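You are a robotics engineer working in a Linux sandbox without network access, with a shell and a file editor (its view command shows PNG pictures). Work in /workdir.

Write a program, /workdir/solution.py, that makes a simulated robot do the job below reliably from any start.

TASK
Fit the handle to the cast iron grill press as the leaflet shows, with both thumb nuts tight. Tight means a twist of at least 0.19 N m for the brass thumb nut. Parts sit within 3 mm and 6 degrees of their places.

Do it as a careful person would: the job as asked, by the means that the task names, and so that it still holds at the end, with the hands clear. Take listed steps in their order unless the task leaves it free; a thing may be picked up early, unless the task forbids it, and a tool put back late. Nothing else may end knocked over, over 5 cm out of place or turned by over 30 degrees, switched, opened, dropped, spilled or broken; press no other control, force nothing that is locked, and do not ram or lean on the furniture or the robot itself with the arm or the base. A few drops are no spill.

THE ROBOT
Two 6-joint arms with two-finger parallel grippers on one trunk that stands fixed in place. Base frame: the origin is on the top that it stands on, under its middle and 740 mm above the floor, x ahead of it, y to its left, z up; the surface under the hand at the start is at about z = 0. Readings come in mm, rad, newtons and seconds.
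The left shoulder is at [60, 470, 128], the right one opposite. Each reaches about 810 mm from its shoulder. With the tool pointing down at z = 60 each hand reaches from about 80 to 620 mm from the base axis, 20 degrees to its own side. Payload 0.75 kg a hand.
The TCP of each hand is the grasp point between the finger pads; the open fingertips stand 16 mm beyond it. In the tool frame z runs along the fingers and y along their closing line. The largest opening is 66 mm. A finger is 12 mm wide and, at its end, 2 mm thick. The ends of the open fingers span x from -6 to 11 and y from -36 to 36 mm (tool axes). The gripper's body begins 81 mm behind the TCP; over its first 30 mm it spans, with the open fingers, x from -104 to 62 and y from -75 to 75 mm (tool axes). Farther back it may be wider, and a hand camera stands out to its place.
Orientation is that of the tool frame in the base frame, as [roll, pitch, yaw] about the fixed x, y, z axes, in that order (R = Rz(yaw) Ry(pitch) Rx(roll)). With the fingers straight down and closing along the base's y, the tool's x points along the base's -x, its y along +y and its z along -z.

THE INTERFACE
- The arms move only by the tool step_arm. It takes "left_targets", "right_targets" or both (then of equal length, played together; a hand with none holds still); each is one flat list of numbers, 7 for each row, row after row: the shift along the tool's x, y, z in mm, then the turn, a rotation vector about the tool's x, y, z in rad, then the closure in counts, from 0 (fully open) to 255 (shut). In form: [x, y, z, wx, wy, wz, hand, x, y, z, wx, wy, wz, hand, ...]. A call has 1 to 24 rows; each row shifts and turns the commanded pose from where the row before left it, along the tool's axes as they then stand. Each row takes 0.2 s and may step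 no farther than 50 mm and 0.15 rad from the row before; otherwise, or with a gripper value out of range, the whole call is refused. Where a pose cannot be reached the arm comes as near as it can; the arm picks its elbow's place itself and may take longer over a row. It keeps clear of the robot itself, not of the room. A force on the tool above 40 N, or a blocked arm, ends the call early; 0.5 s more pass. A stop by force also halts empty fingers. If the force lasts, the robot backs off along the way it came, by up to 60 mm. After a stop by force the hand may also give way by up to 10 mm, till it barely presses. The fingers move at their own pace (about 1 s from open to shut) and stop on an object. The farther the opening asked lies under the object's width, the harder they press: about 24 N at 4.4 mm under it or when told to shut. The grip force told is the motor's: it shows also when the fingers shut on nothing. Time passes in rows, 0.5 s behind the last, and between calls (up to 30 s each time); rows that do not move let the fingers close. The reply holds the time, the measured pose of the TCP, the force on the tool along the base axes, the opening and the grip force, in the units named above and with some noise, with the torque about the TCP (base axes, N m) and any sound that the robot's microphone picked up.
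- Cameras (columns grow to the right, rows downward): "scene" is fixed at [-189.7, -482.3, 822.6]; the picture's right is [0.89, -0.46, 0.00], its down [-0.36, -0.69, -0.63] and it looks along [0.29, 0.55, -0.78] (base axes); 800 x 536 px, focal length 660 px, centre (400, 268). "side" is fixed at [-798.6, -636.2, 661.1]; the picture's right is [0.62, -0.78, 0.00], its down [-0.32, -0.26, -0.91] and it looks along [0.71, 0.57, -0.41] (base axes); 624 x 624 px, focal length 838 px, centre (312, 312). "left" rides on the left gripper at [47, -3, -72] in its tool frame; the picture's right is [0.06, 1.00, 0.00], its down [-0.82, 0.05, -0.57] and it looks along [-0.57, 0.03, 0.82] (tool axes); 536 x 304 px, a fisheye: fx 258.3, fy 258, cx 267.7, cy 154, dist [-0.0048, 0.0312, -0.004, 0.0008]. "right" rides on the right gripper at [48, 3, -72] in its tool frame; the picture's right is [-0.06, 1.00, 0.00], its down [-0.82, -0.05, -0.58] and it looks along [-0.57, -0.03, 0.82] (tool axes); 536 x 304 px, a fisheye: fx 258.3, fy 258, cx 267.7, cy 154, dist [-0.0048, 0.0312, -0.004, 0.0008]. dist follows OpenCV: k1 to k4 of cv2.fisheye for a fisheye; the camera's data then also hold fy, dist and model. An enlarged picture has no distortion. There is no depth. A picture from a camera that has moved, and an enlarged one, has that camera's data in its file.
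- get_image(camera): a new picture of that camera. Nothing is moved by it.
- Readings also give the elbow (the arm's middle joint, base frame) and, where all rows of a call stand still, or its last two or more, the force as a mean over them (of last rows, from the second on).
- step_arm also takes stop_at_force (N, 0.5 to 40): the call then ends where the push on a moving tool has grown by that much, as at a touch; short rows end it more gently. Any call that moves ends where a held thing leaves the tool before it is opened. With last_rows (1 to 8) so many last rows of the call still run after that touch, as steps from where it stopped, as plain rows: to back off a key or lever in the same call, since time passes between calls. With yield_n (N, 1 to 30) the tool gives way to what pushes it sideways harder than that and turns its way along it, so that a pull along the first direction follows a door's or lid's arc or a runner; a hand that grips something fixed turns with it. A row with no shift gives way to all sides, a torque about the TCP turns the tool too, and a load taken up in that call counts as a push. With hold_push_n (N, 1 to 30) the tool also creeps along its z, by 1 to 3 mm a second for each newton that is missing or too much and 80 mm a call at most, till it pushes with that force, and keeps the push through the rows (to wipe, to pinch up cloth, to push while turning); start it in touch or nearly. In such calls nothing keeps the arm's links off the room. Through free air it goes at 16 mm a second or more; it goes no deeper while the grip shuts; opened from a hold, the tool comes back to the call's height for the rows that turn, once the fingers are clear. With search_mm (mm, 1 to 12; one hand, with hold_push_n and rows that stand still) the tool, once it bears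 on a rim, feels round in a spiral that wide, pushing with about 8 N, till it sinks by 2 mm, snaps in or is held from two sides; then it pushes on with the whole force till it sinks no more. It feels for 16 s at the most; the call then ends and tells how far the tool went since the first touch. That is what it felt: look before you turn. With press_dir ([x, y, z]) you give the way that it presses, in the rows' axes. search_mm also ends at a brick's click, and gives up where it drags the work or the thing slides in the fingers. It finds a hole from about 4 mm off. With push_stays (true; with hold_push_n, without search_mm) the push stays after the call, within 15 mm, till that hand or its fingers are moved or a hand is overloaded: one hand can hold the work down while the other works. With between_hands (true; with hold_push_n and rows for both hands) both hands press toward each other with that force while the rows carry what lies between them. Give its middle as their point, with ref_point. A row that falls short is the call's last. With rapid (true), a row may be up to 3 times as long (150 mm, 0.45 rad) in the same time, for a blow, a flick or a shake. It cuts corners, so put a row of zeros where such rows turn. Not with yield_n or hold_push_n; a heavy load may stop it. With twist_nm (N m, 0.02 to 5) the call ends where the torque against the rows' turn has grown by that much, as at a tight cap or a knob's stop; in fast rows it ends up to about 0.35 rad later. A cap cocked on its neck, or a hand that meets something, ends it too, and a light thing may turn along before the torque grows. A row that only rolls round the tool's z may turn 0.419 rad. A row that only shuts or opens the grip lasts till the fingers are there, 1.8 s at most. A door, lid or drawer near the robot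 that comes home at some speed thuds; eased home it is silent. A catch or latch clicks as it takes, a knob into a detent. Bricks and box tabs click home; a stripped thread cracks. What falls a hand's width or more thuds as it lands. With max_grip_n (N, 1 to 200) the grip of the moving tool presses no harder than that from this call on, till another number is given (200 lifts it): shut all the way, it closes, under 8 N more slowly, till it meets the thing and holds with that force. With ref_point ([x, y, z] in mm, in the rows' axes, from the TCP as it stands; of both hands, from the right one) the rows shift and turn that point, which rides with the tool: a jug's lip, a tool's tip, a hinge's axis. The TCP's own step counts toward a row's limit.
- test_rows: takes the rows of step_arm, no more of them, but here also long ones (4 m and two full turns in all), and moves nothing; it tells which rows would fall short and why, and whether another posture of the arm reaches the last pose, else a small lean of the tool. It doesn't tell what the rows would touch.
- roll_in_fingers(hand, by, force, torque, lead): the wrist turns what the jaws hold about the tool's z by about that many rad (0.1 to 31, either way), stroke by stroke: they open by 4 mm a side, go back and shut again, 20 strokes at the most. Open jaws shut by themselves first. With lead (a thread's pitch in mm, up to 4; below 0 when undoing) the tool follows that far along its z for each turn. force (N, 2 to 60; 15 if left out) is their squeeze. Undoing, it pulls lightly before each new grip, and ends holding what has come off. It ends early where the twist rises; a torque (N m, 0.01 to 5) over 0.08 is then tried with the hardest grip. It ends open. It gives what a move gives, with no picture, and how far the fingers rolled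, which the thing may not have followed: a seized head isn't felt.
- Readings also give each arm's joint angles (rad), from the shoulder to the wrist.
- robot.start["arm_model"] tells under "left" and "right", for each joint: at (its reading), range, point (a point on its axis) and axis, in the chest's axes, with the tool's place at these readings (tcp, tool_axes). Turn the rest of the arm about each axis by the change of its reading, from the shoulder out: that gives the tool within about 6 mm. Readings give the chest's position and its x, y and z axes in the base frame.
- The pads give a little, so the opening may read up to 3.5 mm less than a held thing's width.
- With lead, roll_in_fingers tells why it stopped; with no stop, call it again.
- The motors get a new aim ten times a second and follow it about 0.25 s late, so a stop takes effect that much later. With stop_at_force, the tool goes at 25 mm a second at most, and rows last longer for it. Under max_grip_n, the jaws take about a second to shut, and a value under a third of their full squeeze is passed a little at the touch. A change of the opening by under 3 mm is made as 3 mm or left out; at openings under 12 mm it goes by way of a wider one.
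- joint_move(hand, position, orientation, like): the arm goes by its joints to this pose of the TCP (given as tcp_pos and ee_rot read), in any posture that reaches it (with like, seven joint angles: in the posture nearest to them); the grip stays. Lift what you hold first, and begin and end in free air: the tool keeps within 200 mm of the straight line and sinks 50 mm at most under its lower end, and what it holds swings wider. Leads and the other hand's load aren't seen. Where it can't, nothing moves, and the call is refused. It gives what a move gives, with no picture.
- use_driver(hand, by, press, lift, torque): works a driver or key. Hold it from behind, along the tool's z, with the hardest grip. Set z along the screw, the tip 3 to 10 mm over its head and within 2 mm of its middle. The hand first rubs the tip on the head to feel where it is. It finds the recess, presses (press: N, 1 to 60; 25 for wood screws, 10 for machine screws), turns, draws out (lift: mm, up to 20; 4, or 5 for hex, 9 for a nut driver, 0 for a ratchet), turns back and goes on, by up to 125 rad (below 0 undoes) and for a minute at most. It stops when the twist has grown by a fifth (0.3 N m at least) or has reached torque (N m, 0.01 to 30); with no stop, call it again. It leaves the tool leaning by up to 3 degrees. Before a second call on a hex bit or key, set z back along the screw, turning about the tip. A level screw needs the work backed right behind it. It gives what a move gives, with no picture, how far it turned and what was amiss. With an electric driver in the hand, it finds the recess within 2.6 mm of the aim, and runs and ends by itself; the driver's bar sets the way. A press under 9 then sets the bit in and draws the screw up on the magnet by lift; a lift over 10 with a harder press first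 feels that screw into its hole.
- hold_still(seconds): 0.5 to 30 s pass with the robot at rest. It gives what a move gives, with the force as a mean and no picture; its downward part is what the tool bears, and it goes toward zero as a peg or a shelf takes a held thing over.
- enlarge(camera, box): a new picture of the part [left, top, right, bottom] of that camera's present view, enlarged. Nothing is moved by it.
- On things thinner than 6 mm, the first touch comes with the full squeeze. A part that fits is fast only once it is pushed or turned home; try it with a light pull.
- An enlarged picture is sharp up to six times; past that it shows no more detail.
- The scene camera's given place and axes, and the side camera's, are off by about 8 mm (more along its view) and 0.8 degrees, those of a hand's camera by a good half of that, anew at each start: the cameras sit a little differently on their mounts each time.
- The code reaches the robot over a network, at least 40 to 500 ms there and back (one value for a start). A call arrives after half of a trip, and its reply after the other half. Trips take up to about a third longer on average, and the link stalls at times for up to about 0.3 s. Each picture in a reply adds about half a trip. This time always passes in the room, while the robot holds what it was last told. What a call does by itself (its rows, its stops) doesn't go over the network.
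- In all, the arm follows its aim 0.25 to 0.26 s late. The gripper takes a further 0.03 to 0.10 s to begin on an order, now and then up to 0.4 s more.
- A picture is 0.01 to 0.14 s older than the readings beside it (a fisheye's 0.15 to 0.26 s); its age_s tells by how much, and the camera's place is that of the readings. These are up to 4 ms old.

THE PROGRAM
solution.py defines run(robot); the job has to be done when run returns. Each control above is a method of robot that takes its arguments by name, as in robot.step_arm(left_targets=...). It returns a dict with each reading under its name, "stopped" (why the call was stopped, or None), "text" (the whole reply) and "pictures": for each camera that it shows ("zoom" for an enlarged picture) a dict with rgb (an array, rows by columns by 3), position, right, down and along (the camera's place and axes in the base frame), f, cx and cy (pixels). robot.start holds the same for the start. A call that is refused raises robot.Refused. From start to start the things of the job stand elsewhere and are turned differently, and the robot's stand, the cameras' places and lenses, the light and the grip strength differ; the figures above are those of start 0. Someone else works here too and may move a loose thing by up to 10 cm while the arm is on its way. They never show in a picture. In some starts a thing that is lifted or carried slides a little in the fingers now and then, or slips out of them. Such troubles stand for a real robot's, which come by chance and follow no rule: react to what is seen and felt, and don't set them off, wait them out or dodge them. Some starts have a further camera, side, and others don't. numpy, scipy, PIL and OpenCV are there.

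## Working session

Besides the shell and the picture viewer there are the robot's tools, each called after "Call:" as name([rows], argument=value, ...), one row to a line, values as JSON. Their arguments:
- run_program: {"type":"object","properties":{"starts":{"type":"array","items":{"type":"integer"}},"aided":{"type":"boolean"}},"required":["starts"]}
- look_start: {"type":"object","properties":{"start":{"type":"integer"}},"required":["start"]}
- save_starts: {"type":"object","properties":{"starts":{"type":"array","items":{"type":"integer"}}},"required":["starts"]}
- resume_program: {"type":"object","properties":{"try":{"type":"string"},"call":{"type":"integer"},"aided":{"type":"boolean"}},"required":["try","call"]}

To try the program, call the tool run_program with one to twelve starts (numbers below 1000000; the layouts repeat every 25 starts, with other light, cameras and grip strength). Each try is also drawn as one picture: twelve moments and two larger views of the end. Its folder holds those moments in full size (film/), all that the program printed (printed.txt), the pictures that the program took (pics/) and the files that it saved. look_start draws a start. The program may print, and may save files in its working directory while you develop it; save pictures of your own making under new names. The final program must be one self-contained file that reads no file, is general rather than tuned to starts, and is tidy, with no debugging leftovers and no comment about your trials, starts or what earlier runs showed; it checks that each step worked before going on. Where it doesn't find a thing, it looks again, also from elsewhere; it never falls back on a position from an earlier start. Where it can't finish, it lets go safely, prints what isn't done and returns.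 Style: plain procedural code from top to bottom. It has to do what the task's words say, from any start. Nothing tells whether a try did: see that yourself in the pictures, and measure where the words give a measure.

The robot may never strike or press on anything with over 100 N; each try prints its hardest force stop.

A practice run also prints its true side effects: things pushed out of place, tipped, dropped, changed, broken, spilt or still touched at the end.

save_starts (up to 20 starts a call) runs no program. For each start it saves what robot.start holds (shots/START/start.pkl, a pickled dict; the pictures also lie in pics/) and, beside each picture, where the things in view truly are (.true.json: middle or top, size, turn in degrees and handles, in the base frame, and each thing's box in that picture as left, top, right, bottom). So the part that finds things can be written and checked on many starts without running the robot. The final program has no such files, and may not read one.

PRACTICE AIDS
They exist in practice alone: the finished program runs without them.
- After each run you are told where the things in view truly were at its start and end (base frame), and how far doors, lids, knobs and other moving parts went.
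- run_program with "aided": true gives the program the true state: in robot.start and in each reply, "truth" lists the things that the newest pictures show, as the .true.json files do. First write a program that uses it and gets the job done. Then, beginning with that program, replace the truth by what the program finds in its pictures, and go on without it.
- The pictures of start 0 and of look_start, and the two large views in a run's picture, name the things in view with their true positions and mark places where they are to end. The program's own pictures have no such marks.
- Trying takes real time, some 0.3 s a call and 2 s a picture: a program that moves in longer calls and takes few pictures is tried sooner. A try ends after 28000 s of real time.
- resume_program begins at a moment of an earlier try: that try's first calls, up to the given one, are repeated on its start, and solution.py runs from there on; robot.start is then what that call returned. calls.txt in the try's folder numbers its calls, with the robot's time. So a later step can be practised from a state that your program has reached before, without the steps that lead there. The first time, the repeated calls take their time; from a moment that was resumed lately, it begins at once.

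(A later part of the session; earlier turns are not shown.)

```bash
cd /workdir && wc -l src/*.py && cat src/00_head.py src/10_geometry.py src/20_arm.py
```

```text
   68 src/00_head.py
   89 src/10_geometry.py
  295 src/20_arm.py
  247 src/30_pictures.py
  226 src/40_table.py
  233 src/50_parts.py
  113 src/60_plate.py
  239 src/70_job.py
 1510 total
"""Fit the handle to the cast iron grill press: standoffs, handle, thumb nuts.

Each hand first calibrates itself and its camera by looking at the plate. Parts are found by
their edges, measured again just before they are gripped and once more in the fingers, and
every step is checked by sight or by feel.

Lengths are in mm, angles in rad, places in the base frame. A pose is a 4 x 4 matrix. A part's
own frame has its origin in the middle of its underside and z along its holes.
"""
from collections import namedtuple
from itertools import product
from types import SimpleNamespace

import cv2
import numpy as np
from scipy import ndimage
from scipy.spatial.transform import Rotation

HANDS = ("left", "right")
SIDE = {"left": 1, "right": -1}
UP = np.array([0.0, 0.0, 1.0])
DEG = np.pi / 180

# Shapes: half length and width, corner radius, height, where the side wall ends below, holes along x,
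# and by how much the holes, or else the whole, stand out in a picture.
Shape = namedtuple("Shape", "name half corner top skirt holes contrast")
PLATE = Shape("plate", (95, 51.9), 13.9, 9, 2, (), 0.8)
STANDOFF = Shape("standoff", (8, 8), 8, 36, 0.5, (0,), 0.3)
HANDLE = Shape("handle", (72, 15), 0.5, 22, 0.5, (-48, 48), 0.3)
NUT = Shape("nut", (11.8, 11.8), 11.8, 15, 6.5, (0,), 0.3)
STUD = Shape("stud", (3, 3), 3, 86.4, 16, (), 0)
TRAYS = {"left": Shape("tray", (95, 85), 0, 14, 0, (), 0.45), "right": Shape("tray", (75, 85), 0, 14, 0, (), 0.45)}
PARTS = {"left": (HANDLE, STANDOFF), "right": (NUT,)}
BEVEL, HOLE = 0.6, 3.9
STUD_TOP = 86.4
STANDOFF_SEAT, HANDLE_SEAT, NUT_SEAT = 16.0, 52.0, 74.0
NUT_REST = 80.0  # a nut slides down this far before its thread takes
TIGHT = 0.19  # N m
PLATE_GYRATION = 75.0  # how far from its middle the plate seems to rub on the table
TRAY_FLOOR, TRAY_WALL = 4.0, 4.0
LEAFLET_SLOPE, LEAFLET_WIDTH = 60 * DEG, 420

# The arms.
JOINTS = [0, 1, 3, 4, 5, 6]
WAIST_LIMIT = 1.335  # the robot refuses to swing an arm farther inward
# Command less reading of each joint after it has moved down, and up: friction and weight.
# It changes as the upper arm reaches out and as the tool leans.
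JOINT_LAG = np.array([[-0.30, -1.08, -1.08, -0.12, -0.18, -0.37], [0.30, -0.02, -0.02, 0.12, 0.14, 0.37]]) * DEG
LAG_BY_REACH = np.array([[0, -1.24, 0, 0, 0, 0], [0, -0.64, 0, 0, 0, 0]]) * DEG
LAG_BY_LEAN = np.array([0, -0.37, 0, -0.6, -0.3, 0]) * DEG
JOINT_JITTER = np.array([0.08, 0.12, 0.13, 0.08, 0.12, 0.15]) * DEG
BODY = np.array(list(product(np.linspace(-104, 62, 9), np.linspace(-75, 75, 7), (-81, -111))))  # of a gripper
OPEN = 66.0
TRAVEL_HEIGHT = 145.0
NUT_PADS, NUT_GAP = np.array([0, 0, 11.5]), 33.0  # where in the tool a nut is turned, and the gap between strokes
STROKE = 5.6

S = SimpleNamespace()  # all that is known about the robot and the table


class Mishap(Exception):
    """Something went wrong that another attempt may set right."""


class Unfinished(Exception):
    """A step of the job could not be done."""


# ---------------------------------------------------------------- geometry

def turn(vector):
    return cv2.Rodrigues(np.asarray(vector, float))[0]


def turn_vector(matrix):
    return Rotation.from_matrix(matrix).as_rotvec()


def pose(position=(0, 0, 0), rotation=np.eye(3)):
    result = np.eye(4)
    result[:3, :3], result[:3, 3] = rotation, position
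    return result


def inverse(T):
    return pose(-T[:3, :3].T @ T[:3, 3], T[:3, :3].T)


def apply(T, points):
    return np.asarray(points, float) @ T[:3, :3].T + T[:3, 3]


def shifted(T, by):
    return pose(T[:3, 3] + by, T[:3, :3])


def unit(vectors):
    return vectors / (np.linalg.norm(vectors, axis=-1, keepdims=True) + 1e-12)


def from_axes(position, axes):
    u, _, vt = np.linalg.svd(np.array(axes, float).T)
    return pose(position, u @ vt)


def flat_pose(x, y, yaw, z=0.0):
    return pose((x, y, z), turn(UP * yaw))


def pointing(yaw, lean=0.0):
    """The tool pointing down; a lean takes the wrist away from the camera's side."""
    return turn(UP * yaw) @ turn([0, lean, 0]) @ np.diag([-1.0, 1.0, -1.0])


def yaw_of(T):
    return np.arctan2(T[1, 0], T[0, 0])


def yaw_and_lean(tool):
    yaw = np.arctan2(-tool[0, 1], tool[1, 1])
    return yaw, np.arctan2(-tool[:3, 2] @ turn(UP * yaw)[:, 0], -tool[2, 2])


def is_round(shape):
    return shape.corner == shape.half[0]


def outline(half, corner, spacing):
    """Points round a rectangle with rounded corners, at z = 0, and their outward normals."""
    points, normals = [], []
    for k in range(4):
        R = turn(UP * k * np.pi / 2)
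        a, b = half[k % 2] - corner, half[1 - k % 2] - corner
        count = int(2 * b / spacing)
        for s in (np.arange(count) + 0.5) / max(count, 1):
            points.append(R @ [a + corner, b * (2 * s - 1), 0])
            normals.append(R[:, 0])
        count = round(corner * np.pi / 2 / spacing)
        for s in (np.arange(count) + 0.5) / max(count, 1):
            normal = turn(UP * s * np.pi / 2)[:, 0]
            points.append(R @ ([a, b, 0] + corner * normal))
            normals.append(R @ normal)
    return np.array(points), np.array(normals)


def rim(points, normals, z):
    """An outline at a height as edges: pairs of a point and the next one along it."""
    points = points + UP * np.reshape(z, (-1, 1))
    return np.stack([points, points + 0.1 * np.cross(UP, normals)], 1)


def line(start, end, count):
    """A straight line as edges."""
    points = np.linspace(start, end, count)
    return np.stack([points, points + 0.1 * unit(points[-1] - points[0])], 1)


# ---------------------------------------------------------------- the arms' model

# A hand's calibration: joint offsets, shift and turn of its camera on the tool,
# shift of its shoulder, and the sag of four joints under their weight.
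OFFSET, MOUNT, SHOULDER, SAG = slice(0, 6), slice(6, 12), slice(12, 15), slice(15, 19)
CALIBRATION_SPREAD = np.r_[np.array([2, 1, 1.5, 4, 4, 3]) * DEG, 6, 4, 7, [0.5 * DEG] * 3,
                           [1.5] * 3, np.array([0.4, 0.5, 0.4, 0.4]) * DEG]
SLOT = {"left": slice(0, 19), "right": slice(19, 38)}
PLACE = slice(38, 41)  # the plate's x, y and yaw are estimated along with them


def forward(hand, q):
    """The tool's pose at these joint angles, with each joint's axis and a point on it."""
    arm = S.arm[hand]
    R, t, axes, points = np.eye(3), S.chest, [], []
    for axis, point, angle in zip(arm.axes, arm.points, q - arm.rest):
        axes.append(R @ axis)
        points.append(R @ point + t)
        step = turn(axis * angle)
        t, R = t + R @ (point - step @ point), R @ step
    return pose(t, R) @ arm.tool, np.array(axes), np.array(points)


def jacobian(hand, q, point):
    _, axes, points = forward(hand, q)
    return np.vstack([np.cross(axes, point - points).T, axes.T])


def true_pose(hand, q, state=None):
    """Where the tool really is when the joints read q."""
    c = (S.state if state is None else state)[SLOT[hand]]
    T, axes, points = forward(hand, q)
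    arms = np.array([(points[4] - points[1]) / 500, (points[4] - points[2]) / 300, T[:3, 2], T[:3, 2]])
    sag = np.r_[0, c[SAG] * (axes[1:5] * np.cross(UP, arms)).sum(1), 0]
    return shifted(forward(hand, q + c[OFFSET] + sag)[0], c[SHOULDER])


def solve_joints(hand, target, q, true=True):
    """Joint readings that bring the tool to the target, starting from q; and what is left over."""
    weight = np.array([1, 1, 1, 300, 300, 300])
    for _ in range(30):
        T = true_pose(hand, q) if true else forward(hand, q)[0]
        error = weight * np.r_[target[:3, 3] - T[:3, 3], turn_vector(target[:3, :3] @ T[:3, :3].T)]
        if np.abs(error).max() < 0.01:
            break
        J = weight[:, None] * jacobian(hand, q, T[:3, 3])
        step = np.linalg.solve(J.T @ J + 30 * np.eye(6), J.T @ error)
        q = q + step * min(1, 0.4 / np.abs(step).max())
    return q, np.abs(error).max()


def read_pose(hand):
    rotation = Rotation.from_euler("xyz", S.reply[hand + "_ee_rot"]).as_matrix()
    return pose(S.reply[hand + "_tcp_pos"], rotation)


def joints_now(hand):
    rough = np.array(S.reply[hand + "_joint angles"])[JOINTS]
    return solve_joints(hand, read_pose(hand), rough, true=False)[0]


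def tool_now(hand):
    return true_pose(hand, joints_now(hand))


def joints_for(hand, target):
    """Joint readings for a true pose, in the elbow-up posture."""
    wrist = target[:3, 3] - 200 * target[:3, 2] - S.arm[hand].points[0]
    bearing = np.arctan2(wrist[1], wrist[0])
    q = np.array([bearing * S.arm[hand].axes[0][2], 0.1, 1.4, 0, 1.6, 0])
    T, axes, _ = forward(hand, q)
    q[5] = np.arctan2(np.cross(T[:3, 1], target[:3, 1]) @ axes[5], T[:3, 1] @ target[:3, 1])
    q, error = solve_joints(hand, target, q)
    q[5] = (q[5] + np.pi) % (2 * np.pi) - np.pi
    return q, error


def waist_margin(hand, target):
    """How many mm the wrist could still swing inward at this pose."""
    c = S.state[SLOT[hand]]
    wrist = target[:3, 3] - 200 * target[:3, 2] - S.arm[hand].points[0] - c[SHOULDER]
    waist = np.arctan2(wrist[1], wrist[0]) * S.arm[hand].axes[0][2] - c[OFFSET][0]
    return (WAIST_LIMIT - JOINT_LAG[1, 0] - waist) * np.hypot(*wrist[:2])


def tipped(hand, tool, pivot, axis, most):
    """The least turn of the tool about a level axis through a pivot that lets the arm get there, up to most degrees."""
    for angle in np.arange(0, most + 0.1, 0.5) * DEG * np.sign(axis[1]):
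        R = turn(axis * angle)
        change = pose(pivot - R @ pivot, R)
        if waist_margin(hand, change @ tool) > 2.5:
            break
    return change


def stretch(hand, target):
    """By how many mm the wrist is farther from the shoulder than where the arm moves finely."""
    return max(0, np.linalg.norm(target[:3, 3] - 200 * target[:3, 2] - S.arm[hand].points[1] - S.chest) - 490)


def reachable(hand, target):
    q, error = joints_for(hand, target)
    low, high = S.arm[hand].limits.T
    T, _, points = forward(hand, q)
    wrist, *body = np.hypot(*(np.vstack([points[4], apply(T, BODY)]) - points[0])[:, :2].T)
    return (error < 0.1 and waist_margin(hand, target) > 0 and wrist > 130 and min(body) > 95
            and min(q[2], q[4]) > 0.4 and np.minimum(q - low, high - q).min() > 0.08)


# ---------------------------------------------------------------- moving

def call(name, **arguments):
    reply = getattr(S.robot, name)(**arguments)
    if "left_tcp_pos" in reply:
        S.reply = reply
    return reply


def holds(hand, shape):
    return -3 < finger_gap(hand) - 2 * shape.half[1] < 1


def check_grip(hand):
    if hand in S.held and ("left the tool" in S.reply["text"] or not holds(hand, S.held[hand].shape)):
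        S.command[hand], S.dropped = read_pose(hand), tool_now(hand)[:3, 3] * [1, 1, 0]
        raise Mishap(f"the {S.held.pop(hand).shape.name} slipped out of the fingers")


def lag_at(hand, q):
    """The middle and half the width of the band of commands within which friction holds each joint at q."""
    T, axes, points = forward(hand, q)
    reach, lean = axes[1] @ np.cross(UP, points[2] - points[1]) / 300, axes @ np.cross(UP, T[:3, 2])
    low, high = S.lag[hand] + LAG_BY_REACH * reach + LAG_BY_LEAN * lean
    return (high + low) / 2, (high - low) / 2


def pin(hand):
    """In free air, tell the arm where to stand outright, so that its commanded pose is known."""
    q = joints_now(hand) + lag_at(hand, joints_now(hand))[0]
    q[0] = min(q[0], WAIST_LIMIT - 0.005)
    T = forward(hand, q)[0]
    try:
        call("joint_move", hand=hand, position=T[:3, 3].tolist(), like=np.insert(q, 2, 0).tolist(),
             orientation=Rotation.from_matrix(T[:3, :3]).as_euler("xyz").tolist())
        S.command[hand] = T
    except S.robot.Refused:
        return
    check_grip(hand)


def play(hand, rows, end, **options):
    """Play rows that lead to this commanded pose. False if the arm stopped or fell short."""
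    S.command[hand] = end
    for first in range(0, len(rows), 7 * 24):
        reply = call("step_arm", **{hand + "_targets": np.round(rows[first:first + 7 * 24], 7).tolist()}, **options)
        check_grip(hand)
        if reply["stopped"] or "out of reach" in reply["text"]:
            S.command[hand] = read_pose(hand)
            return False
    return True


def wrist_angle(hand):
    return -SIDE[hand] * joints_now(hand)[5]


def roll(hand, by, pace=0.41, **options):
    """Turn the wrist alone, clockwise as seen from above, pace rad a row."""
    count = int(abs(by) / pace) + 1
    return play(hand, [0, 0, 0, 0, 0, by / count, S.grip[hand]] * count, S.command[hand] @ flat_pose(0, 0, by), **options)


def send(hand, commands, **options):
    """Play commanded joint angles, a row or more for each."""
    rows, last = [], S.command[hand]
    for q in commands:
        T = forward(hand, np.r_[min(q[0], WAIST_LIMIT), q[1:]])[0]
        way, spin = T[:3, 3] - last[:3, 3], turn_vector(last[:3, :3].T @ T[:3, :3])
        count = int(max(np.linalg.norm(way) / 48, np.linalg.norm(spin) / 0.145)) + 1
        for k in range(count):
            R = last[:3, :3] @ turn(spin * k / count)
            rows += [*(R.T @ way / count), *(spin / count), S.grip[hand]]
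        last = T
    return play(hand, rows, last, **options)


def drive(hand, path, learn=False, **options):
    """Take the joints through a path of readings, leading each by its friction, and ease off at the end.

    In free air the lag that is left teaches how much lead the joints need.
    """
    q, side, commands = joints_now(hand), np.zeros(6), []
    for after in path:
        side = np.clip(side + (after - q) / (0.05 * DEG), -1, 1)
        middle, band = lag_at(hand, after)
        commands.append(after + middle + side * band)
        q = after
    if not send(hand, commands + [commands[-1], q + middle], **options):
        return False
    if learn and commands[-1][0] < WAIST_LIMIT:
        short = np.clip(q - joints_now(hand), -0.5 * DEG, 0.5 * DEG) * ((np.abs(side) == 1) | (band > 0.45 * DEG))
        S.lag[hand] += short * (0.2 + 0.2 * np.array([side < 0, side > 0]))
        S.lag[hand] = np.clip(S.lag[hand], JOINT_LAG - 0.8 * DEG, JOINT_LAG + 0.8 * DEG)
    return True


def move(hand, *targets, pace=30.0, **options):
    """Take the tool along straight lines through true poses, pace mm a row."""
    q = joints_now(hand)
    start, path = true_pose(hand, q), []
    for target in targets:
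        first, last = q, joints_for(hand, target)[0]
        count = int(max(np.linalg.norm(target[:3, 3] - start[:3, 3]) / pace,
                        np.abs(last - first).max() / min(0.13, pace / 150))) + 1
        for s in np.arange(1, count + 1) / count:
            blend = first + s * (last - first)
            between = pose(start[:3, 3] + s * (target[:3, 3] - start[:3, 3]), true_pose(hand, blend)[:3, :3])
            q, error = solve_joints(hand, between, blend)
            q = blend if error > 0.1 else q
            path.append(q)
        start = target
    return drive(hand, path, **options)


def rise(hand, height):
    move(hand, shifted(tool_now(hand), UP * height), pace=10)


def climb(hand):
    if tool_now(hand)[2, 3] < TRAVEL_HEIGHT - 10:
        rise(hand, TRAVEL_HEIGHT - tool_now(hand)[2, 3])


def park(hand):
    climb(hand)
    pin(hand)
    move(hand, pose([240, SIDE[hand] * 420, 250], pointing(0)))
    S.working = None


def travel(hand, target):
    """Up, across and down to the target, once the other hand is out of the way."""
    if S.working not in (hand, None):
        park(S.working)
    S.working = hand
    climb(hand)
    pin(hand)
    over = [shifted(target, UP * (TRAVEL_HEIGHT - target[2, 3]))] if target[2, 3] < TRAVEL_HEIGHT - 5 else []
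    return move(hand, *over, target)


def set_fingers(hand, gap):
    S.grip[hand] = int(round(255 * (1 - min(gap, OPEN) / OPEN)))
    call("step_arm", **{hand + "_targets": [0, 0, 0, 0, 0, 0, S.grip[hand]]})


def finger_gap(hand):
    return S.reply[hand + "_finger_gap"]


def pose_error(hand, target, point):
    """How far a point of the tool is from where the target pose puts it, and the turn that is missing."""
    T = tool_now(hand)
    return np.r_[apply(target, point) - apply(T, point), turn_vector(target[:3, :3] @ T[:3, :3].T)]


def nudge(hand, target, point, tolerance, **options):
    """One small step toward the target, by as few joints as will do: each that moves adds jitter."""
    q = joints_now(hand)
    error = pose_error(hand, target, point) / tolerance
    J = jacobian(hand, q, apply(true_pose(hand, q), point)) / tolerance[:, None]
    best = np.inf, np.zeros(6)
    for used in map(np.array, list(product((False, True), repeat=6))[1:]):
        step = np.zeros(6)
        step[used] = np.linalg.lstsq(J[:, used], error, rcond=None)[0]
        cost = ((error - J @ step) ** 2).sum() + ((J * JOINT_JITTER)[:, used] ** 2).sum()
        if cost < best[0] and (step[0] <= 0 or q[0] + step[0] < WAIST_LIMIT - JOINT_LAG[1, 0]):
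            best = cost, step
    count = int(abs(error[2] * tolerance[2]) / 3) + 1
    return drive(hand, [q + best[1] * (k + 1) / count for k in range(count)], **options)


def tolerances(sideways, height, tilt, twist):
    return np.array([sideways, sideways, height, tilt * DEG, tilt * DEG, twist * DEG])


def settle(hand, target, point, tolerance, tries=10):
    """In free air, nudge till a point of the tool is where the target pose puts it. Tells the worst miss."""
    for attempt in range(tries + 1):
        error = pose_error(hand, target, point) / tolerance
        miss = max(np.hypot(*error[:2]), abs(error[2]), np.hypot(*error[3:5]), abs(error[5]))
        if miss < 1 + 0.1 * attempt or attempt == tries or not nudge(hand, target, point, tolerance, learn=True):
            return miss
```

```bash
cd /workdir && cat src/30_pictures.py
```

```text
# ---------------------------------------------------------------- pictures

# One finger as its camera sees it, in the tool's frame, y from the pad outward.
FINGER_TIP = np.array([[12.3, 11.4, -4], [9.0, 0, 16.3], [-1.4, 0, 16.3], [-9.5, 2.05, -4]])
FINGER_SHADOW = np.array([[11, -1, 17.5], [-2, -1.5, 16.5], [-30, 6, -55], [-30, 20, -75], [15, 100, -62],
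                          [21, 52, -36], [17, 25, -25], [15, 21, -20]])


def given_pose(picture):
    return from_axes(picture["position"], [picture["right"], picture["down"], picture["along"]])


def camera_on_tool(hand, state):
    error = state[SLOT[hand]][MOUNT]
    return pose(S.mount[hand][:3, 3] + error[:3], turn(error[3:]) @ S.mount[hand][:3, :3])


def camera_pose(view, state=None):
    if view.hand is None:
        return view.given
    state = S.state if state is None else state
    return true_pose(view.hand, view.q, state) @ camera_on_tool(view.hand, state)


def pixels(view, points):
    """Where points, given in the camera's own frame, show in the picture."""
    off = np.hypot(points[..., 0], points[..., 1])[..., None] + 1e-9
    if view.dist is None:
        size = off / np.maximum(points[..., 2:], 1e-3)
    else:
        angle = np.minimum(np.arctan2(off, points[..., 2:]), 1.6)
        size = angle * np.polyval([*view.dist[::-1], 1], angle ** 2)
    return np.clip(points[..., :2] / off * size * view.focal + view.centre, -9999, 9999)


def project(view, points):
    return pixels(view, apply(inverse(camera_pose(view)), points))


def sample(image, uv):
    """The image's values at a grid of pixels; NaN outside it."""
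    return cv2.remap(image, uv.astype(np.float32), None, cv2.INTER_LINEAR, borderValue=[np.nan] * 4)


def on_fingers(points, gap):
    """Points of one finger on both fingers."""
    return [(points + [0, gap / 2, 0]) * [1, side, 1] for side in (1, -1)]


def blank_out(view, corners):
    """Mark as unseen what lies behind a polygon given in the tool's frame."""
    border = np.linspace(corners, np.roll(corners, -1, 0), 8, axis=1).reshape(-1, 3)
    uv = pixels(view, apply(inverse(camera_on_tool(view.hand, S.state)), border))
    view.log[cv2.fillPoly(np.zeros(view.log.shape[:2], np.uint8), [uv.astype(np.int32)], 1) > 0] = np.nan


def blank_out_part(view, part):
    points, normals = outline(part.shape.half, part.shape.corner, 5)
    low, high = (apply(part.pose, points + 1.5 * normals + UP * z) for z in (-1, part.shape.top + 1))
    for corners in (high, *np.stack([low, high, np.roll(high, 1, 0), np.roll(low, 1, 0)], 1)):
        blank_out(view, corners)


def shows(view, points):
    return np.isfinite(sample(view.log, project(view, points)[None])).all()


def make_view(picture, hand=None):
    view = SimpleNamespace(hand=hand, given=given_pose(picture), dist=picture.get("dist"),
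                           focal=np.array([picture["f"], picture.get("fy", picture["f"])]),
                           centre=np.array([picture["cx"], picture["cy"]]) - 0.5)
    view.whole = np.log(cv2.GaussianBlur(picture["rgb"].astype(np.float32), (0, 0), 0.8) + 15)
    view.log = view.whole.copy()
    if hand:
        view.q = solve_joints(hand, view.given @ inverse(S.mount[hand]), joints_now(hand), true=False)[0]
        view.gap = finger_gap(hand)
        for finger in on_fingers(FINGER_SHADOW, view.gap):
            blank_out(view, finger)
        if hand in S.held:
            blank_out_part(view, S.held[hand])
    return view


def take(camera):
    return make_view(call("get_image", camera=camera)["pictures"][camera], camera if camera in HANDS else None)


def take_close(hand, centre, radius):
    """An enlarged picture round a place, as far as the hand's camera sees it."""
    lens = S.lens[hand]
    seen = apply(inverse(tool_now(hand) @ camera_on_tool(hand, S.state)), centre)
    rows, columns = lens.log.shape[:2]
    half = int(np.clip(lens.focal[0] * np.arctan2(radius, np.linalg.norm(seen)), 45, rows / 2))
    u, v = np.clip(pixels(lens, seen), half, [columns - half, rows - half]).astype(int).tolist()
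    reply = call("enlarge", camera=hand, box=[u - half, v - half, u + half, v + half])
    return make_view(reply["pictures"]["zoom"], hand)


def find_edges(image, uv, normals, reach, least):
    """The offsets along the normals at which the image changes most steeply, and which of them count.

    In a grey image only a rise counts, in a coloured one any change.
    """
    steps = np.arange(-reach - 3, reach + 3.1, 0.5)
    profile = sample(image, uv[:, None] + normals[:, None] * steps[:, None])
    seen = np.isfinite(profile).reshape(len(uv), -1).all(1)
    linear = np.nan_to_num(np.exp(profile))
    slope, rise = linear[:, 6:-2] - linear[:, 2:-6], np.nan_to_num(profile[:, 8:] - profile[:, :-8])
    if image.ndim == 3:
        slope, rise = np.linalg.norm(slope, axis=2), np.linalg.norm(rise, axis=2) / np.sqrt(3)
    steps = steps[4:-4]
    peak = np.zeros(slope.shape, bool)
    peak[:, 1:-1] = (slope[:, 1:-1] >= slope[:, :-2]) & (slope[:, 1:-1] > slope[:, 2:])
    merit = np.minimum(rise, 5 * least) * (peak & (rise > least)) * np.exp(-(steps / reach) ** 2)
    k, i = np.clip(merit.argmax(1), 1, len(steps) - 2), np.arange(len(uv))
    a, b, c = slope[i, k - 1], slope[i, k], slope[i, k + 1]
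    offsets = steps[k] + 0.25 * np.clip((a - c) / (a - 2 * b + c - 1e-9), -1, 1)
    return offsets, seen & (merit[i, k] > 0), seen


def stamp(image, points, values):
    """At each pixel, the sum of the image's values at the points round it, each times its own value."""
    half = int(np.abs(points[:, :2]).max()) + 1
    kernel = np.zeros((2 * half + 1,) * 2, np.float32)
    np.add.at(kernel, tuple(np.round(points[:, :2]).astype(int).T + half), values)
    return cv2.filter2D(image, -1, kernel, borderType=cv2.BORDER_CONSTANT)


def grain(image, blur):
    """At each pixel, how clearly an edge runs along a row or column, and along a diagonal."""
    down, across = (np.nan_to_num(ndimage.gaussian_filter(image, (blur, blur, 0), order, truncate=2.5))
                    for order in ((1, 0, 0), (0, 1, 0)))
    power = (down ** 2 + across ** 2).sum(2) + 3 * (0.015 / blur) ** 2
    return (down ** 2 - across ** 2).sum(2) / power, 2 * (down * across).sum(2) / power


def match(grains, points, normals, weights):
    """At each pixel, how well edges at these rows and columns round it run along the image's own."""
    angles = 2 * np.arctan2(normals[:, 1], normals[:, 0])
    return stamp(grains[0], points, weights * np.cos(angles)) + stamp(grains[1], points, weights * np.sin(angles))


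def slide_edges(image, uv, normals, reach):
    """The offsets along the normals by which the edges, shifted as one, fit best."""
    inside = ((uv > 0) & (uv < image.shape[1::-1])).all(1)
    if not inside.any():
        return np.zeros(len(uv)), inside, inside
    middle = uv[inside].mean(0)
    score = match(grain(np.atleast_3d(image), 1.5), (uv[inside] - middle)[:, ::-1], normals[inside, ::-1], 1)
    shifts = np.dstack(np.indices(score.shape)[::-1]) - middle
    best = (score * np.clip(3 - 3 * np.linalg.norm(shifts, axis=2) / reach, 0, 1) ** 0.3).argmax()
    return normals @ shifts.reshape(-1, 2)[best], inside, inside


def fit_edges(view, image, edges, place, belief, spread, guess, reaches, least, noise=1.0, roam=0):
    """Fit a model's edges to the picture, from a guess of its numbers x that may be roam pixels off.

    place(x) is the model's pose in the camera's frame; belief and spread are the mean and covariance
    of x beforehand. Tells x, its new spread, and the share and count of seen points that lie on an edge.
    """
    x, sigma = np.array(guess, float), np.sqrt(np.diag(spread))
    prior = np.linalg.inv(spread / np.outer(sigma, sigma))
    for reach in (0, *reaches) if roam else reaches:
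        uv, along = pixels(view, apply(place(x), edges)).transpose(1, 0, 2)
        normals = unit(along - uv)[:, ::-1] * [-1, 1]
        if reach:
            offsets, found, seen = find_edges(image, uv, normals, reach, least)
        else:
            offsets, found, seen = slide_edges(image, uv, normals, roam)
        J = np.array([((pixels(view, apply(place(x + 1e-3 * d), edges[:, 0])) - uv) * normals).sum(1) / 1e-3
                      for d in np.diag(sigma)]).T
        step, width = np.zeros(len(x)), max(0.6 * noise, reach / 3) if reach else 3
        for softness in (3, 2, 1, 1, 1) if reach else (1000,):
            weight = found / (1 + ((offsets - J @ step) / (width * softness)) ** 2) ** 2 / max(noise, width) ** 2
            information = J.T @ (J * weight[:, None]) + prior
            step = np.linalg.solve(information, J.T @ (weight * offsets) + prior @ ((belief - x) / sigma))
        x = x + step * sigma
    count = (found & (np.abs(offsets - J @ step) < 1.2 * noise)).sum()
    change = (x - belief) / sigma
    return SimpleNamespace(x=x, spread=np.linalg.inv(information) * np.outer(sigma, sigma), count=count,
                           share=count / max(seen.sum(), 1), surprise=np.sqrt(change @ prior @ change))


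def tone(image, shape):
    """A grey image in which a shape is darker than the table: the trays by their colour."""
    return image[..., 2] - image[..., 0] if shape.name == "tray" else image.mean(2)


def search(view, shape, centre, half):
    """Where a shape stands on the level through the centre: scores from 0 to 1 and poses, best first.

    Its edges have to run along edges of the picture, and its holes, or a solid shape as a whole, to be dark.
    """
    step = np.clip(shape.half[0] / 33, 1, 3)
    axis = np.arange(-half, half, step)
    grid = np.dstack([*np.meshgrid(axis, axis, indexing="ij"), np.full((len(axis),) * 2, shape.top)]) + centre
    image = sample(view.log, project(view, grid))
    grains, grey, seen = grain(image, 1), np.nan_to_num(tone(image, shape)), np.float32(np.isfinite(image[..., 0]))
    points, normals = outline(shape.half, shape.corner, step)
    dark, light, weights = points - 6 * normals, points + 6 * normals, np.full(len(points), 1 / len(points))
    if shape.holes:
        ring = outline((1, 1), 1, step / HOLE)[0]
        dark, light, holes = (np.vstack([ring * r + [x, 0, 0] for x in shape.holes]) for r in (1.6, 5.6, HOLE - 0.2))
        weights = np.r_[0.6 * weights, np.full(len(holes), 0.4 / len(holes))]
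        points, normals = np.vstack([points, holes]), np.vstack([normals] + [ring] * len(shape.holes))
    turns = 1 if is_round(shape) else int(np.pi * max(shape.half) / step / 1.5)
    best, yaws = np.zeros_like(grey), np.zeros_like(grey)
    for yaw in np.arange(turns) * np.pi / turns:
        R = turn(UP * yaw).T / step
        outer, inner = (stamp(grey, p @ R, 1) / (stamp(seen, p @ R, 1) + 0.01) for p in (light, dark))
        score = match(grains, points @ R, normals @ R, weights) * np.clip((outer - inner) / shape.contrast, 0, 1)
        yaws[score > best] = yaw
        best = np.maximum(best, score)
    peaks = np.argwhere((best == ndimage.maximum_filter(best, int(20 / step))) & (best > 0.1))
    found = [(best[i, j], flat_pose(*grid[i, j, :2], yaws[i, j], centre[2])) for i, j in peaks]
    return sorted(found, key=lambda item: -item[0])


def part_edges(shape, seen):
    """The edges that show of a shape with this pose in the camera's frame; of a solid one, its silhouette."""
    points, normals = outline(shape.half, shape.corner, min(4, shape.half[1] / 6))
    near = ((inverse(seen)[:3, 3] - points) * normals).sum(1) > 0
    if not shape.holes:
        return rim(points, normals, np.where(near, shape.skirt, shape.top))
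    ring = outline((1, 1), 1, 0.22)[0]
    return np.vstack([rim(points - BEVEL * normals, normals, shape.top), rim(points, normals, shape.top - BEVEL),
                      rim(points[near], normals[near], shape.skirt)]
                     + [rim(HOLE * ring + [x, 0, 0], ring, shape.top) for x in shape.holes])


def fit_part(view, image, shape, seen, spread, roam):
    """Fit a shape that is thought to have this pose in the camera's frame, but may be roam mm aside.

    The spread is along and about its own axes (mm, degrees). The fit's change leads to its true pose.
    """
    top = pose(UP * shape.top)

    def change(x):
        return top @ pose(x[:3], turn(x[3:] * DEG)) @ inverse(top)

    scale = view.focal[0] / np.linalg.norm(apply(seen, UP * shape.top))
    fit = fit_edges(view, image if shape.holes else tone(image, shape), part_edges(shape, seen),
                    lambda x: seen @ change(x), np.zeros(6), np.diag(np.square(spread)), np.zeros(6),
                    (4, 3, 2, 2) if shape.holes else (14, 8, 4, 3), 0.04 if shape.holes else 0.15,
                    noise=max(1, 0.12 * scale), roam=roam * scale)
    fit.change = change(fit.x)
    return fit
```

```bash
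cd /workdir && cat src/40_table.py
```

```text
# ---------------------------------------------------------------- what is in the way

def plate_pose():
    return flat_pose(*S.state[PLACE])


def seat(stud, z, plate=None):
    """The pose at a height on a stud (1 or -1, along the plate's x), or midway between the two (0)."""
    return (plate_pose() if plate is None else plate) @ pose([stud * HANDLE.holes[1], 0, z])


def block(T, half, low, high):
    return inverse(T @ pose(UP * (low + high) / 2)), np.r_[half, (high - low) / 2]


def leaflet_block(nearer=0):
    """Till the leaflet has been found, it is taken to stand right behind the plate."""
    corners = apply(plate_pose(), outline(PLATE.half, PLATE.corner, 10)[0])
    foot, half = S.leaflet or (pose([corners[:, 0].max() + 20, 0, 0]), LEAFLET_WIDTH)
    return block(foot @ pose([-nearer, 0, 0], turn([0, -LEAFLET_SLOPE, 0])), (310, half), -150, 0)


def surroundings():
    """The robot's mast and the feet of its arms, the leaflet and the trays' walls, as blocks."""
    blocks = [block(np.eye(4), (48, 48), 0, 100), block(pose([-40, 0, 0]), (65, 30), 0, 600), leaflet_block()]
    blocks += [block(pose(S.arm[hand].points[0] * [1, 1, 0] - [45, 0, 0]), (125, 80), 0, 150) for hand in HANDS]
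    for hand, T in S.trays.items():
        half = np.array(TRAYS[hand].half)
        for axis, side in product((0, 1), (1, -1)):
            along = np.arange(3) == axis
            wall = T @ pose(along * side * (half[axis] - TRAY_WALL / 2))
            blocks.append(block(wall, np.where(along[:2], TRAY_WALL / 2, half), 0, TRAYS[hand].top))
    return blocks


def things(but=None, plate=True):
    """All that stands on the table."""
    blocks = [block(part.pose, part.shape.half, 0, part.shape.top) for part in S.loose if part is not but]
    if plate:
        blocks += [block(plate_pose(), PLATE.half, 0, PLATE.top)]
        blocks += [block(seat(stud, 0), (2, 2), 0, STUD_TOP) for stud in (1, -1)]
        blocks += [block(seat(stud, z), shape.half, 0, shape.top) for shape, stud, z in S.mounted]
    return blocks + surroundings()


def obstacles(but=None):
    """All that the gripper must keep clear of."""
    floors = [block(T, TRAYS[hand].half, 0, TRAY_FLOOR) for hand, T in S.trays.items()]
    return things(but) + floors + [block(np.eye(4), (2000, 2000), -100, 0)]


def distances(points, blocks):
    """From each point to the nearest block; below zero inside one."""
    beyond = np.array([np.abs(apply(into, points)) - half for into, half in blocks])
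    return (np.linalg.norm(np.maximum(beyond, 0), axis=2) + np.minimum(beyond.max(2), 0)).min(0)


def clearance(tool, gap, blocks):
    """The room round the gripper at this pose, beyond what is owed to errors."""
    finger = np.array([[x, y, 16 - back] for back in (0, 5, 11, 20, 32, 46, 60, 76)
                       for x in (-1.5 - 0.4 * back, 3.5, 9 + 0.17 * back) for y in (0, 2 + 0.47 * back)])
    wrist = list(product((-55, 55), (-55, 55), (-170, -240)))
    points = np.vstack(on_fingers(finger, gap) + [BODY, wrist])
    return (distances(apply(tool, points), blocks) - np.minimum(1 + 0.07 * (16 - points[:, 2]), 10)).min()


def viewpoint(hand, centre, yaw, lean, distance, ahead):
    """The free pose nearest to the wished one from which the camera sees a place, so many degrees off the tool's z."""
    blocks, camera = obstacles(), camera_on_tool(hand, S.state)[:3, 3]
    asides = (25, -25) if hand in S.held and S.held[hand].shape is HANDLE else (0, 12, -12)
    changes = product((0, 25, -25, 50, -50, 90, -90), (0, 8, -8, 16, -16, 28, -28), asides, (0, 30, 70))
    for swing, tip, aside, back in sorted(changes, key=lambda c: np.linalg.norm(np.divide(c, (3, 1, 1, 3)))):
        R = pointing(yaw + swing * DEG, lean + tip * DEG)
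        sight = unit(np.array([-np.tan(ahead * DEG), np.tan(aside * DEG), 1]))
        tool = pose(centre - R @ (sight * (distance + back) + camera), R)
        if waist_margin(hand, tool) > 3 and clearance(tool, OPEN, blocks) > 15 and reachable(hand, tool):
            return tool
    return None


def go_to_look(hand, centre, yaw, lean, distance, ahead=20):
    tool = viewpoint(hand, centre, yaw, lean, distance, ahead)
    if tool is not None and hand not in S.held and S.grip[hand]:
        climb(hand)
        set_fingers(hand, OPEN)
    return tool is not None and travel(hand, tool)


# ---------------------------------------------------------------- calibration, plate and leaflet

def begin(robot):
    S.robot, S.reply = robot, robot.start
    S.chest = UP * robot.start["chest position"][2]
    S.state = np.zeros(41)
    S.spread = np.diag(np.r_[CALIBRATION_SPREAD, CALIBRATION_SPREAD, 1, 1, 1] ** 2)
    S.arm, S.command, S.grip, S.lag, S.mount, S.lens, S.last_look = ({} for _ in range(7))
    for hand in HANDS:
        model = robot.start["arm_model"][hand]
        pick = {key: np.array(model[key], float)[JOINTS] for key in ("axis", "point", "at", "range")}
        S.arm[hand] = SimpleNamespace(axes=unit(pick["axis"]), points=pick["point"], rest=pick["at"],
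                                      limits=pick["range"], tool=from_axes(model["tcp"], model["tool_axes"]))
        S.command[hand] = forward(hand, pick["at"])[0]
        S.mount[hand] = inverse(S.command[hand]) @ given_pose(robot.start["pictures"][hand])
        S.lens[hand] = make_view(robot.start["pictures"][hand])
        S.grip[hand], S.lag[hand], S.last_look[hand] = 0, JOINT_LAG.copy(), pick["at"]
    S.working, S.leaflet, S.dropped, S.stopped = None, None, None, False
    S.trays, S.held, S.nut_height = {}, {}, {}
    S.loose, S.mounted, S.tried, S.shunned = [], [], [], []
    S.cameras = [camera for camera in ("scene", "side", "right", "left") if camera in robot.start["pictures"]]


def forget(which, spread):
    """Drop what is known of some numbers of the state, but for this spread."""
    S.spread[which], S.spread[:, which] = 0, 0
    S.spread[which, which] = np.diag(np.square(spread))


def spot_plate(view):
    """Places (x, y, yaw) at which the plate may be in a picture, best first; each yaw the nearer to the known one."""
    known = S.state[PLACE][2]
    return [np.r_[T[:2, 3], known + (yaw_of(T) - known + np.pi / 2) % np.pi - np.pi / 2]
            for score, T in search(view, PLATE, np.array([200, 0, 0]), 300)[:3] if score > 0.25]


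def allow_for_drift(view):
    """The joints' offsets change a little with the posture."""
    offsets = np.arange(len(S.state))[SLOT[view.hand]][OFFSET]
    S.spread[offsets, offsets] += 0.002 ** 2 * np.abs(view.q - S.last_look[view.hand]).sum()
    S.last_look[view.hand] = view.q


def plate_in_camera(view, state):
    return inverse(camera_pose(view, state)) @ flat_pose(*state[PLACE])


def fit_plate(view, place, least=15):
    """Update the calibration and the plate's place from its outline, first taken to be at this place."""
    allow_for_drift(view)
    guess = np.r_[S.state[:PLACE.start], place]
    fit = fit_edges(view, tone(view.log, PLATE), part_edges(PLATE, plate_in_camera(view, guess)),
                    lambda x: plate_in_camera(view, x), S.state, S.spread, guess, (12, 8, 5, 3, 2, 2), 0.25)
    good = fit.share > 0.8 and fit.count > least and fit.surprise < 6
    hand = view.hand; note("plate", hand, good, round(fit.share, 2), fit.count, round(fit.surprise, 1), fit.x[SLOT[hand]][:6] / DEG, fit.x[SLOT[hand]][6:9], fit.x[38:40], round(fit.x[40] / DEG, 2))
    if good:
        S.state, S.spread = fit.x, fit.spread
    return good


def fit_stud(hand, stud):
    """Update the calibration and the plate's place from a close picture of a stud's tip."""
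    view = take_close(hand, seat(stud, STUD_TOP - 4)[:3, 3], 20)
    allow_for_drift(view)
    centre = np.array([stud * HANDLE.holes[1], 0, 0])
    camera = inverse(plate_in_camera(view, S.state))[:3, 3] - centre
    ring, sideways = outline((1, 1), 1, 0.2)[0], unit(np.cross(UP, camera))
    far = ring[ring @ camera < 3]
    edges = [rim(centre + 2 * ring, ring, STUD_TOP), rim(centre + 3 * far, far, STUD_TOP - 1)]
    edges += [line(foot + UP * (STUD_TOP - 2), foot + UP * (STUD_TOP - 12), 8)
              for foot in (centre + 3 * sideways, centre - 3 * sideways)]
    scale = view.focal[0] / np.linalg.norm(camera - UP * STUD_TOP)
    fit = fit_edges(view, view.log, np.vstack(edges), lambda x: plate_in_camera(view, x), S.state, S.spread,
                    S.state, (4, 3, 2), 0.04, noise=1.5, roam=4 * scale)
    good = fit.share > 0.65 and fit.count > 30 and fit.surprise < 6
    note("stud", stud, good, round(fit.share, 2), fit.count, round(fit.surprise, 1), apply(plate_in_camera(view, fit.x), centre + UP * STUD_TOP) - apply(plate_in_camera(view, S.state), centre + UP * STUD_TOP))
    if good:
        S.state, S.spread = fit.x, fit.spread
    return good


def fit_fingers(hand):
    """Update the camera's place on the tool from the outline of the fingertips."""
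    view = take_close(hand, apply(tool_now(hand), [0, 0, 10]), 45)
    edges = []
    for side, tip in zip((1, -1), on_fingers(FINGER_TIP, view.gap)):
        edges += [line(a + 0.1 * (b - a), b + 0.1 * (a - b), 8) for a, b in zip(tip[::side], tip[::side][1:])]
    fit = fit_edges(view, view.whole.mean(2), np.vstack(edges), lambda x: inverse(camera_on_tool(hand, x)),
                    S.state, S.spread, S.state, (20, 12, 6, 3), 0.25, noise=2.5)
    note("fingers", hand, round(fit.share, 2), fit.count, round(fit.surprise, 1), S.state[SLOT[hand]][6:9], fit.x[SLOT[hand]][6:9])
    if fit.share > 0.7 and fit.surprise < 6:
        S.state, S.spread = fit.x, fit.spread


def calibrate(hand):
    """Look at the plate from all round. Tells the pictures."""
    S.state[SLOT[hand]] = 0
    forget(SLOT[hand], CALIBRATION_SPREAD)
    looks, views = [(20, 25, 310), (-40, 5, 250), (-90, 0, 240), (60, 35, 250), (115, 20, 230), (170, -10, 260),
                    (5, 10, 220)], []
    for _ in range(len(looks) + 3):
        yaw, lean, distance = looks.pop(0)
        seen = go_to_look(hand, plate_pose()[:3, 3], SIDE[hand] * yaw * DEG, lean * DEG, distance)
        view = take(hand)
        places = spot_plate(view) if len(views) < 3 else [S.state[PLACE]]
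        if seen and any(fit_plate(view, place, 40) for place in places):
            views.append(view)
        else:
            looks.append((yaw + 15, lean, distance + 20))
        if not looks:
            break
    if len(views) < 6:
        raise Mishap("the pictures of the plate do not agree")
    return views


def find_leaflet(views):
    """The sloping plane ahead of the plate on which the pictures agree: the middle of its foot, and half its width."""
    greys = [view.log.mean(2) for view in views]
    prints = [np.clip(cv2.GaussianBlur(g, (0, 0), 1.5) - cv2.GaussianBlur(g, (0, 0), 4), -0.1, 0.1) for g in greys]
    cameras = [inverse(camera_pose(view)) for view in views]

    def agreement(foot, across=np.arange(-170, 170, 4.0)):
        across, up = np.meshgrid(across, np.arange(10, 150, 4.0))
        sheet = np.dstack([up * np.cos(LEAFLET_SLOPE), across, up * np.sin(LEAFLET_SLOPE)])
        seen = np.nan_to_num([sample(image, pixels(view, apply(camera @ flat_pose(*foot), sheet)))
                              for view, image, camera in zip(views, prints, cameras)])
        return (seen.sum(0) ** 2 - (seen ** 2).sum(0)).sum(0)

    x, y = S.state[PLACE][:2]
    x, y, yaw = max(product(x + np.arange(50, 260, 5), [y], np.arange(-21, 22, 3) * DEG), key=lambda f: agreement(f).sum())
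    foot = max(product(x + np.arange(-4, 5), [y], yaw + np.arange(-2, 3) * DEG), key=lambda f: agreement(f).sum())
    across = np.arange(-450, 450, 4.0)
    covered = np.convolve(np.maximum(agreement(foot, across), 0), np.ones(LEAFLET_WIDTH // 4), "same")
    low, high = across[covered > 0.995 * covered.max()][[0, -1]]
    return flat_pose(*foot) @ pose([0, (high + low) / 2, 0]), (high - low + LEAFLET_WIDTH) / 2 + 10
```

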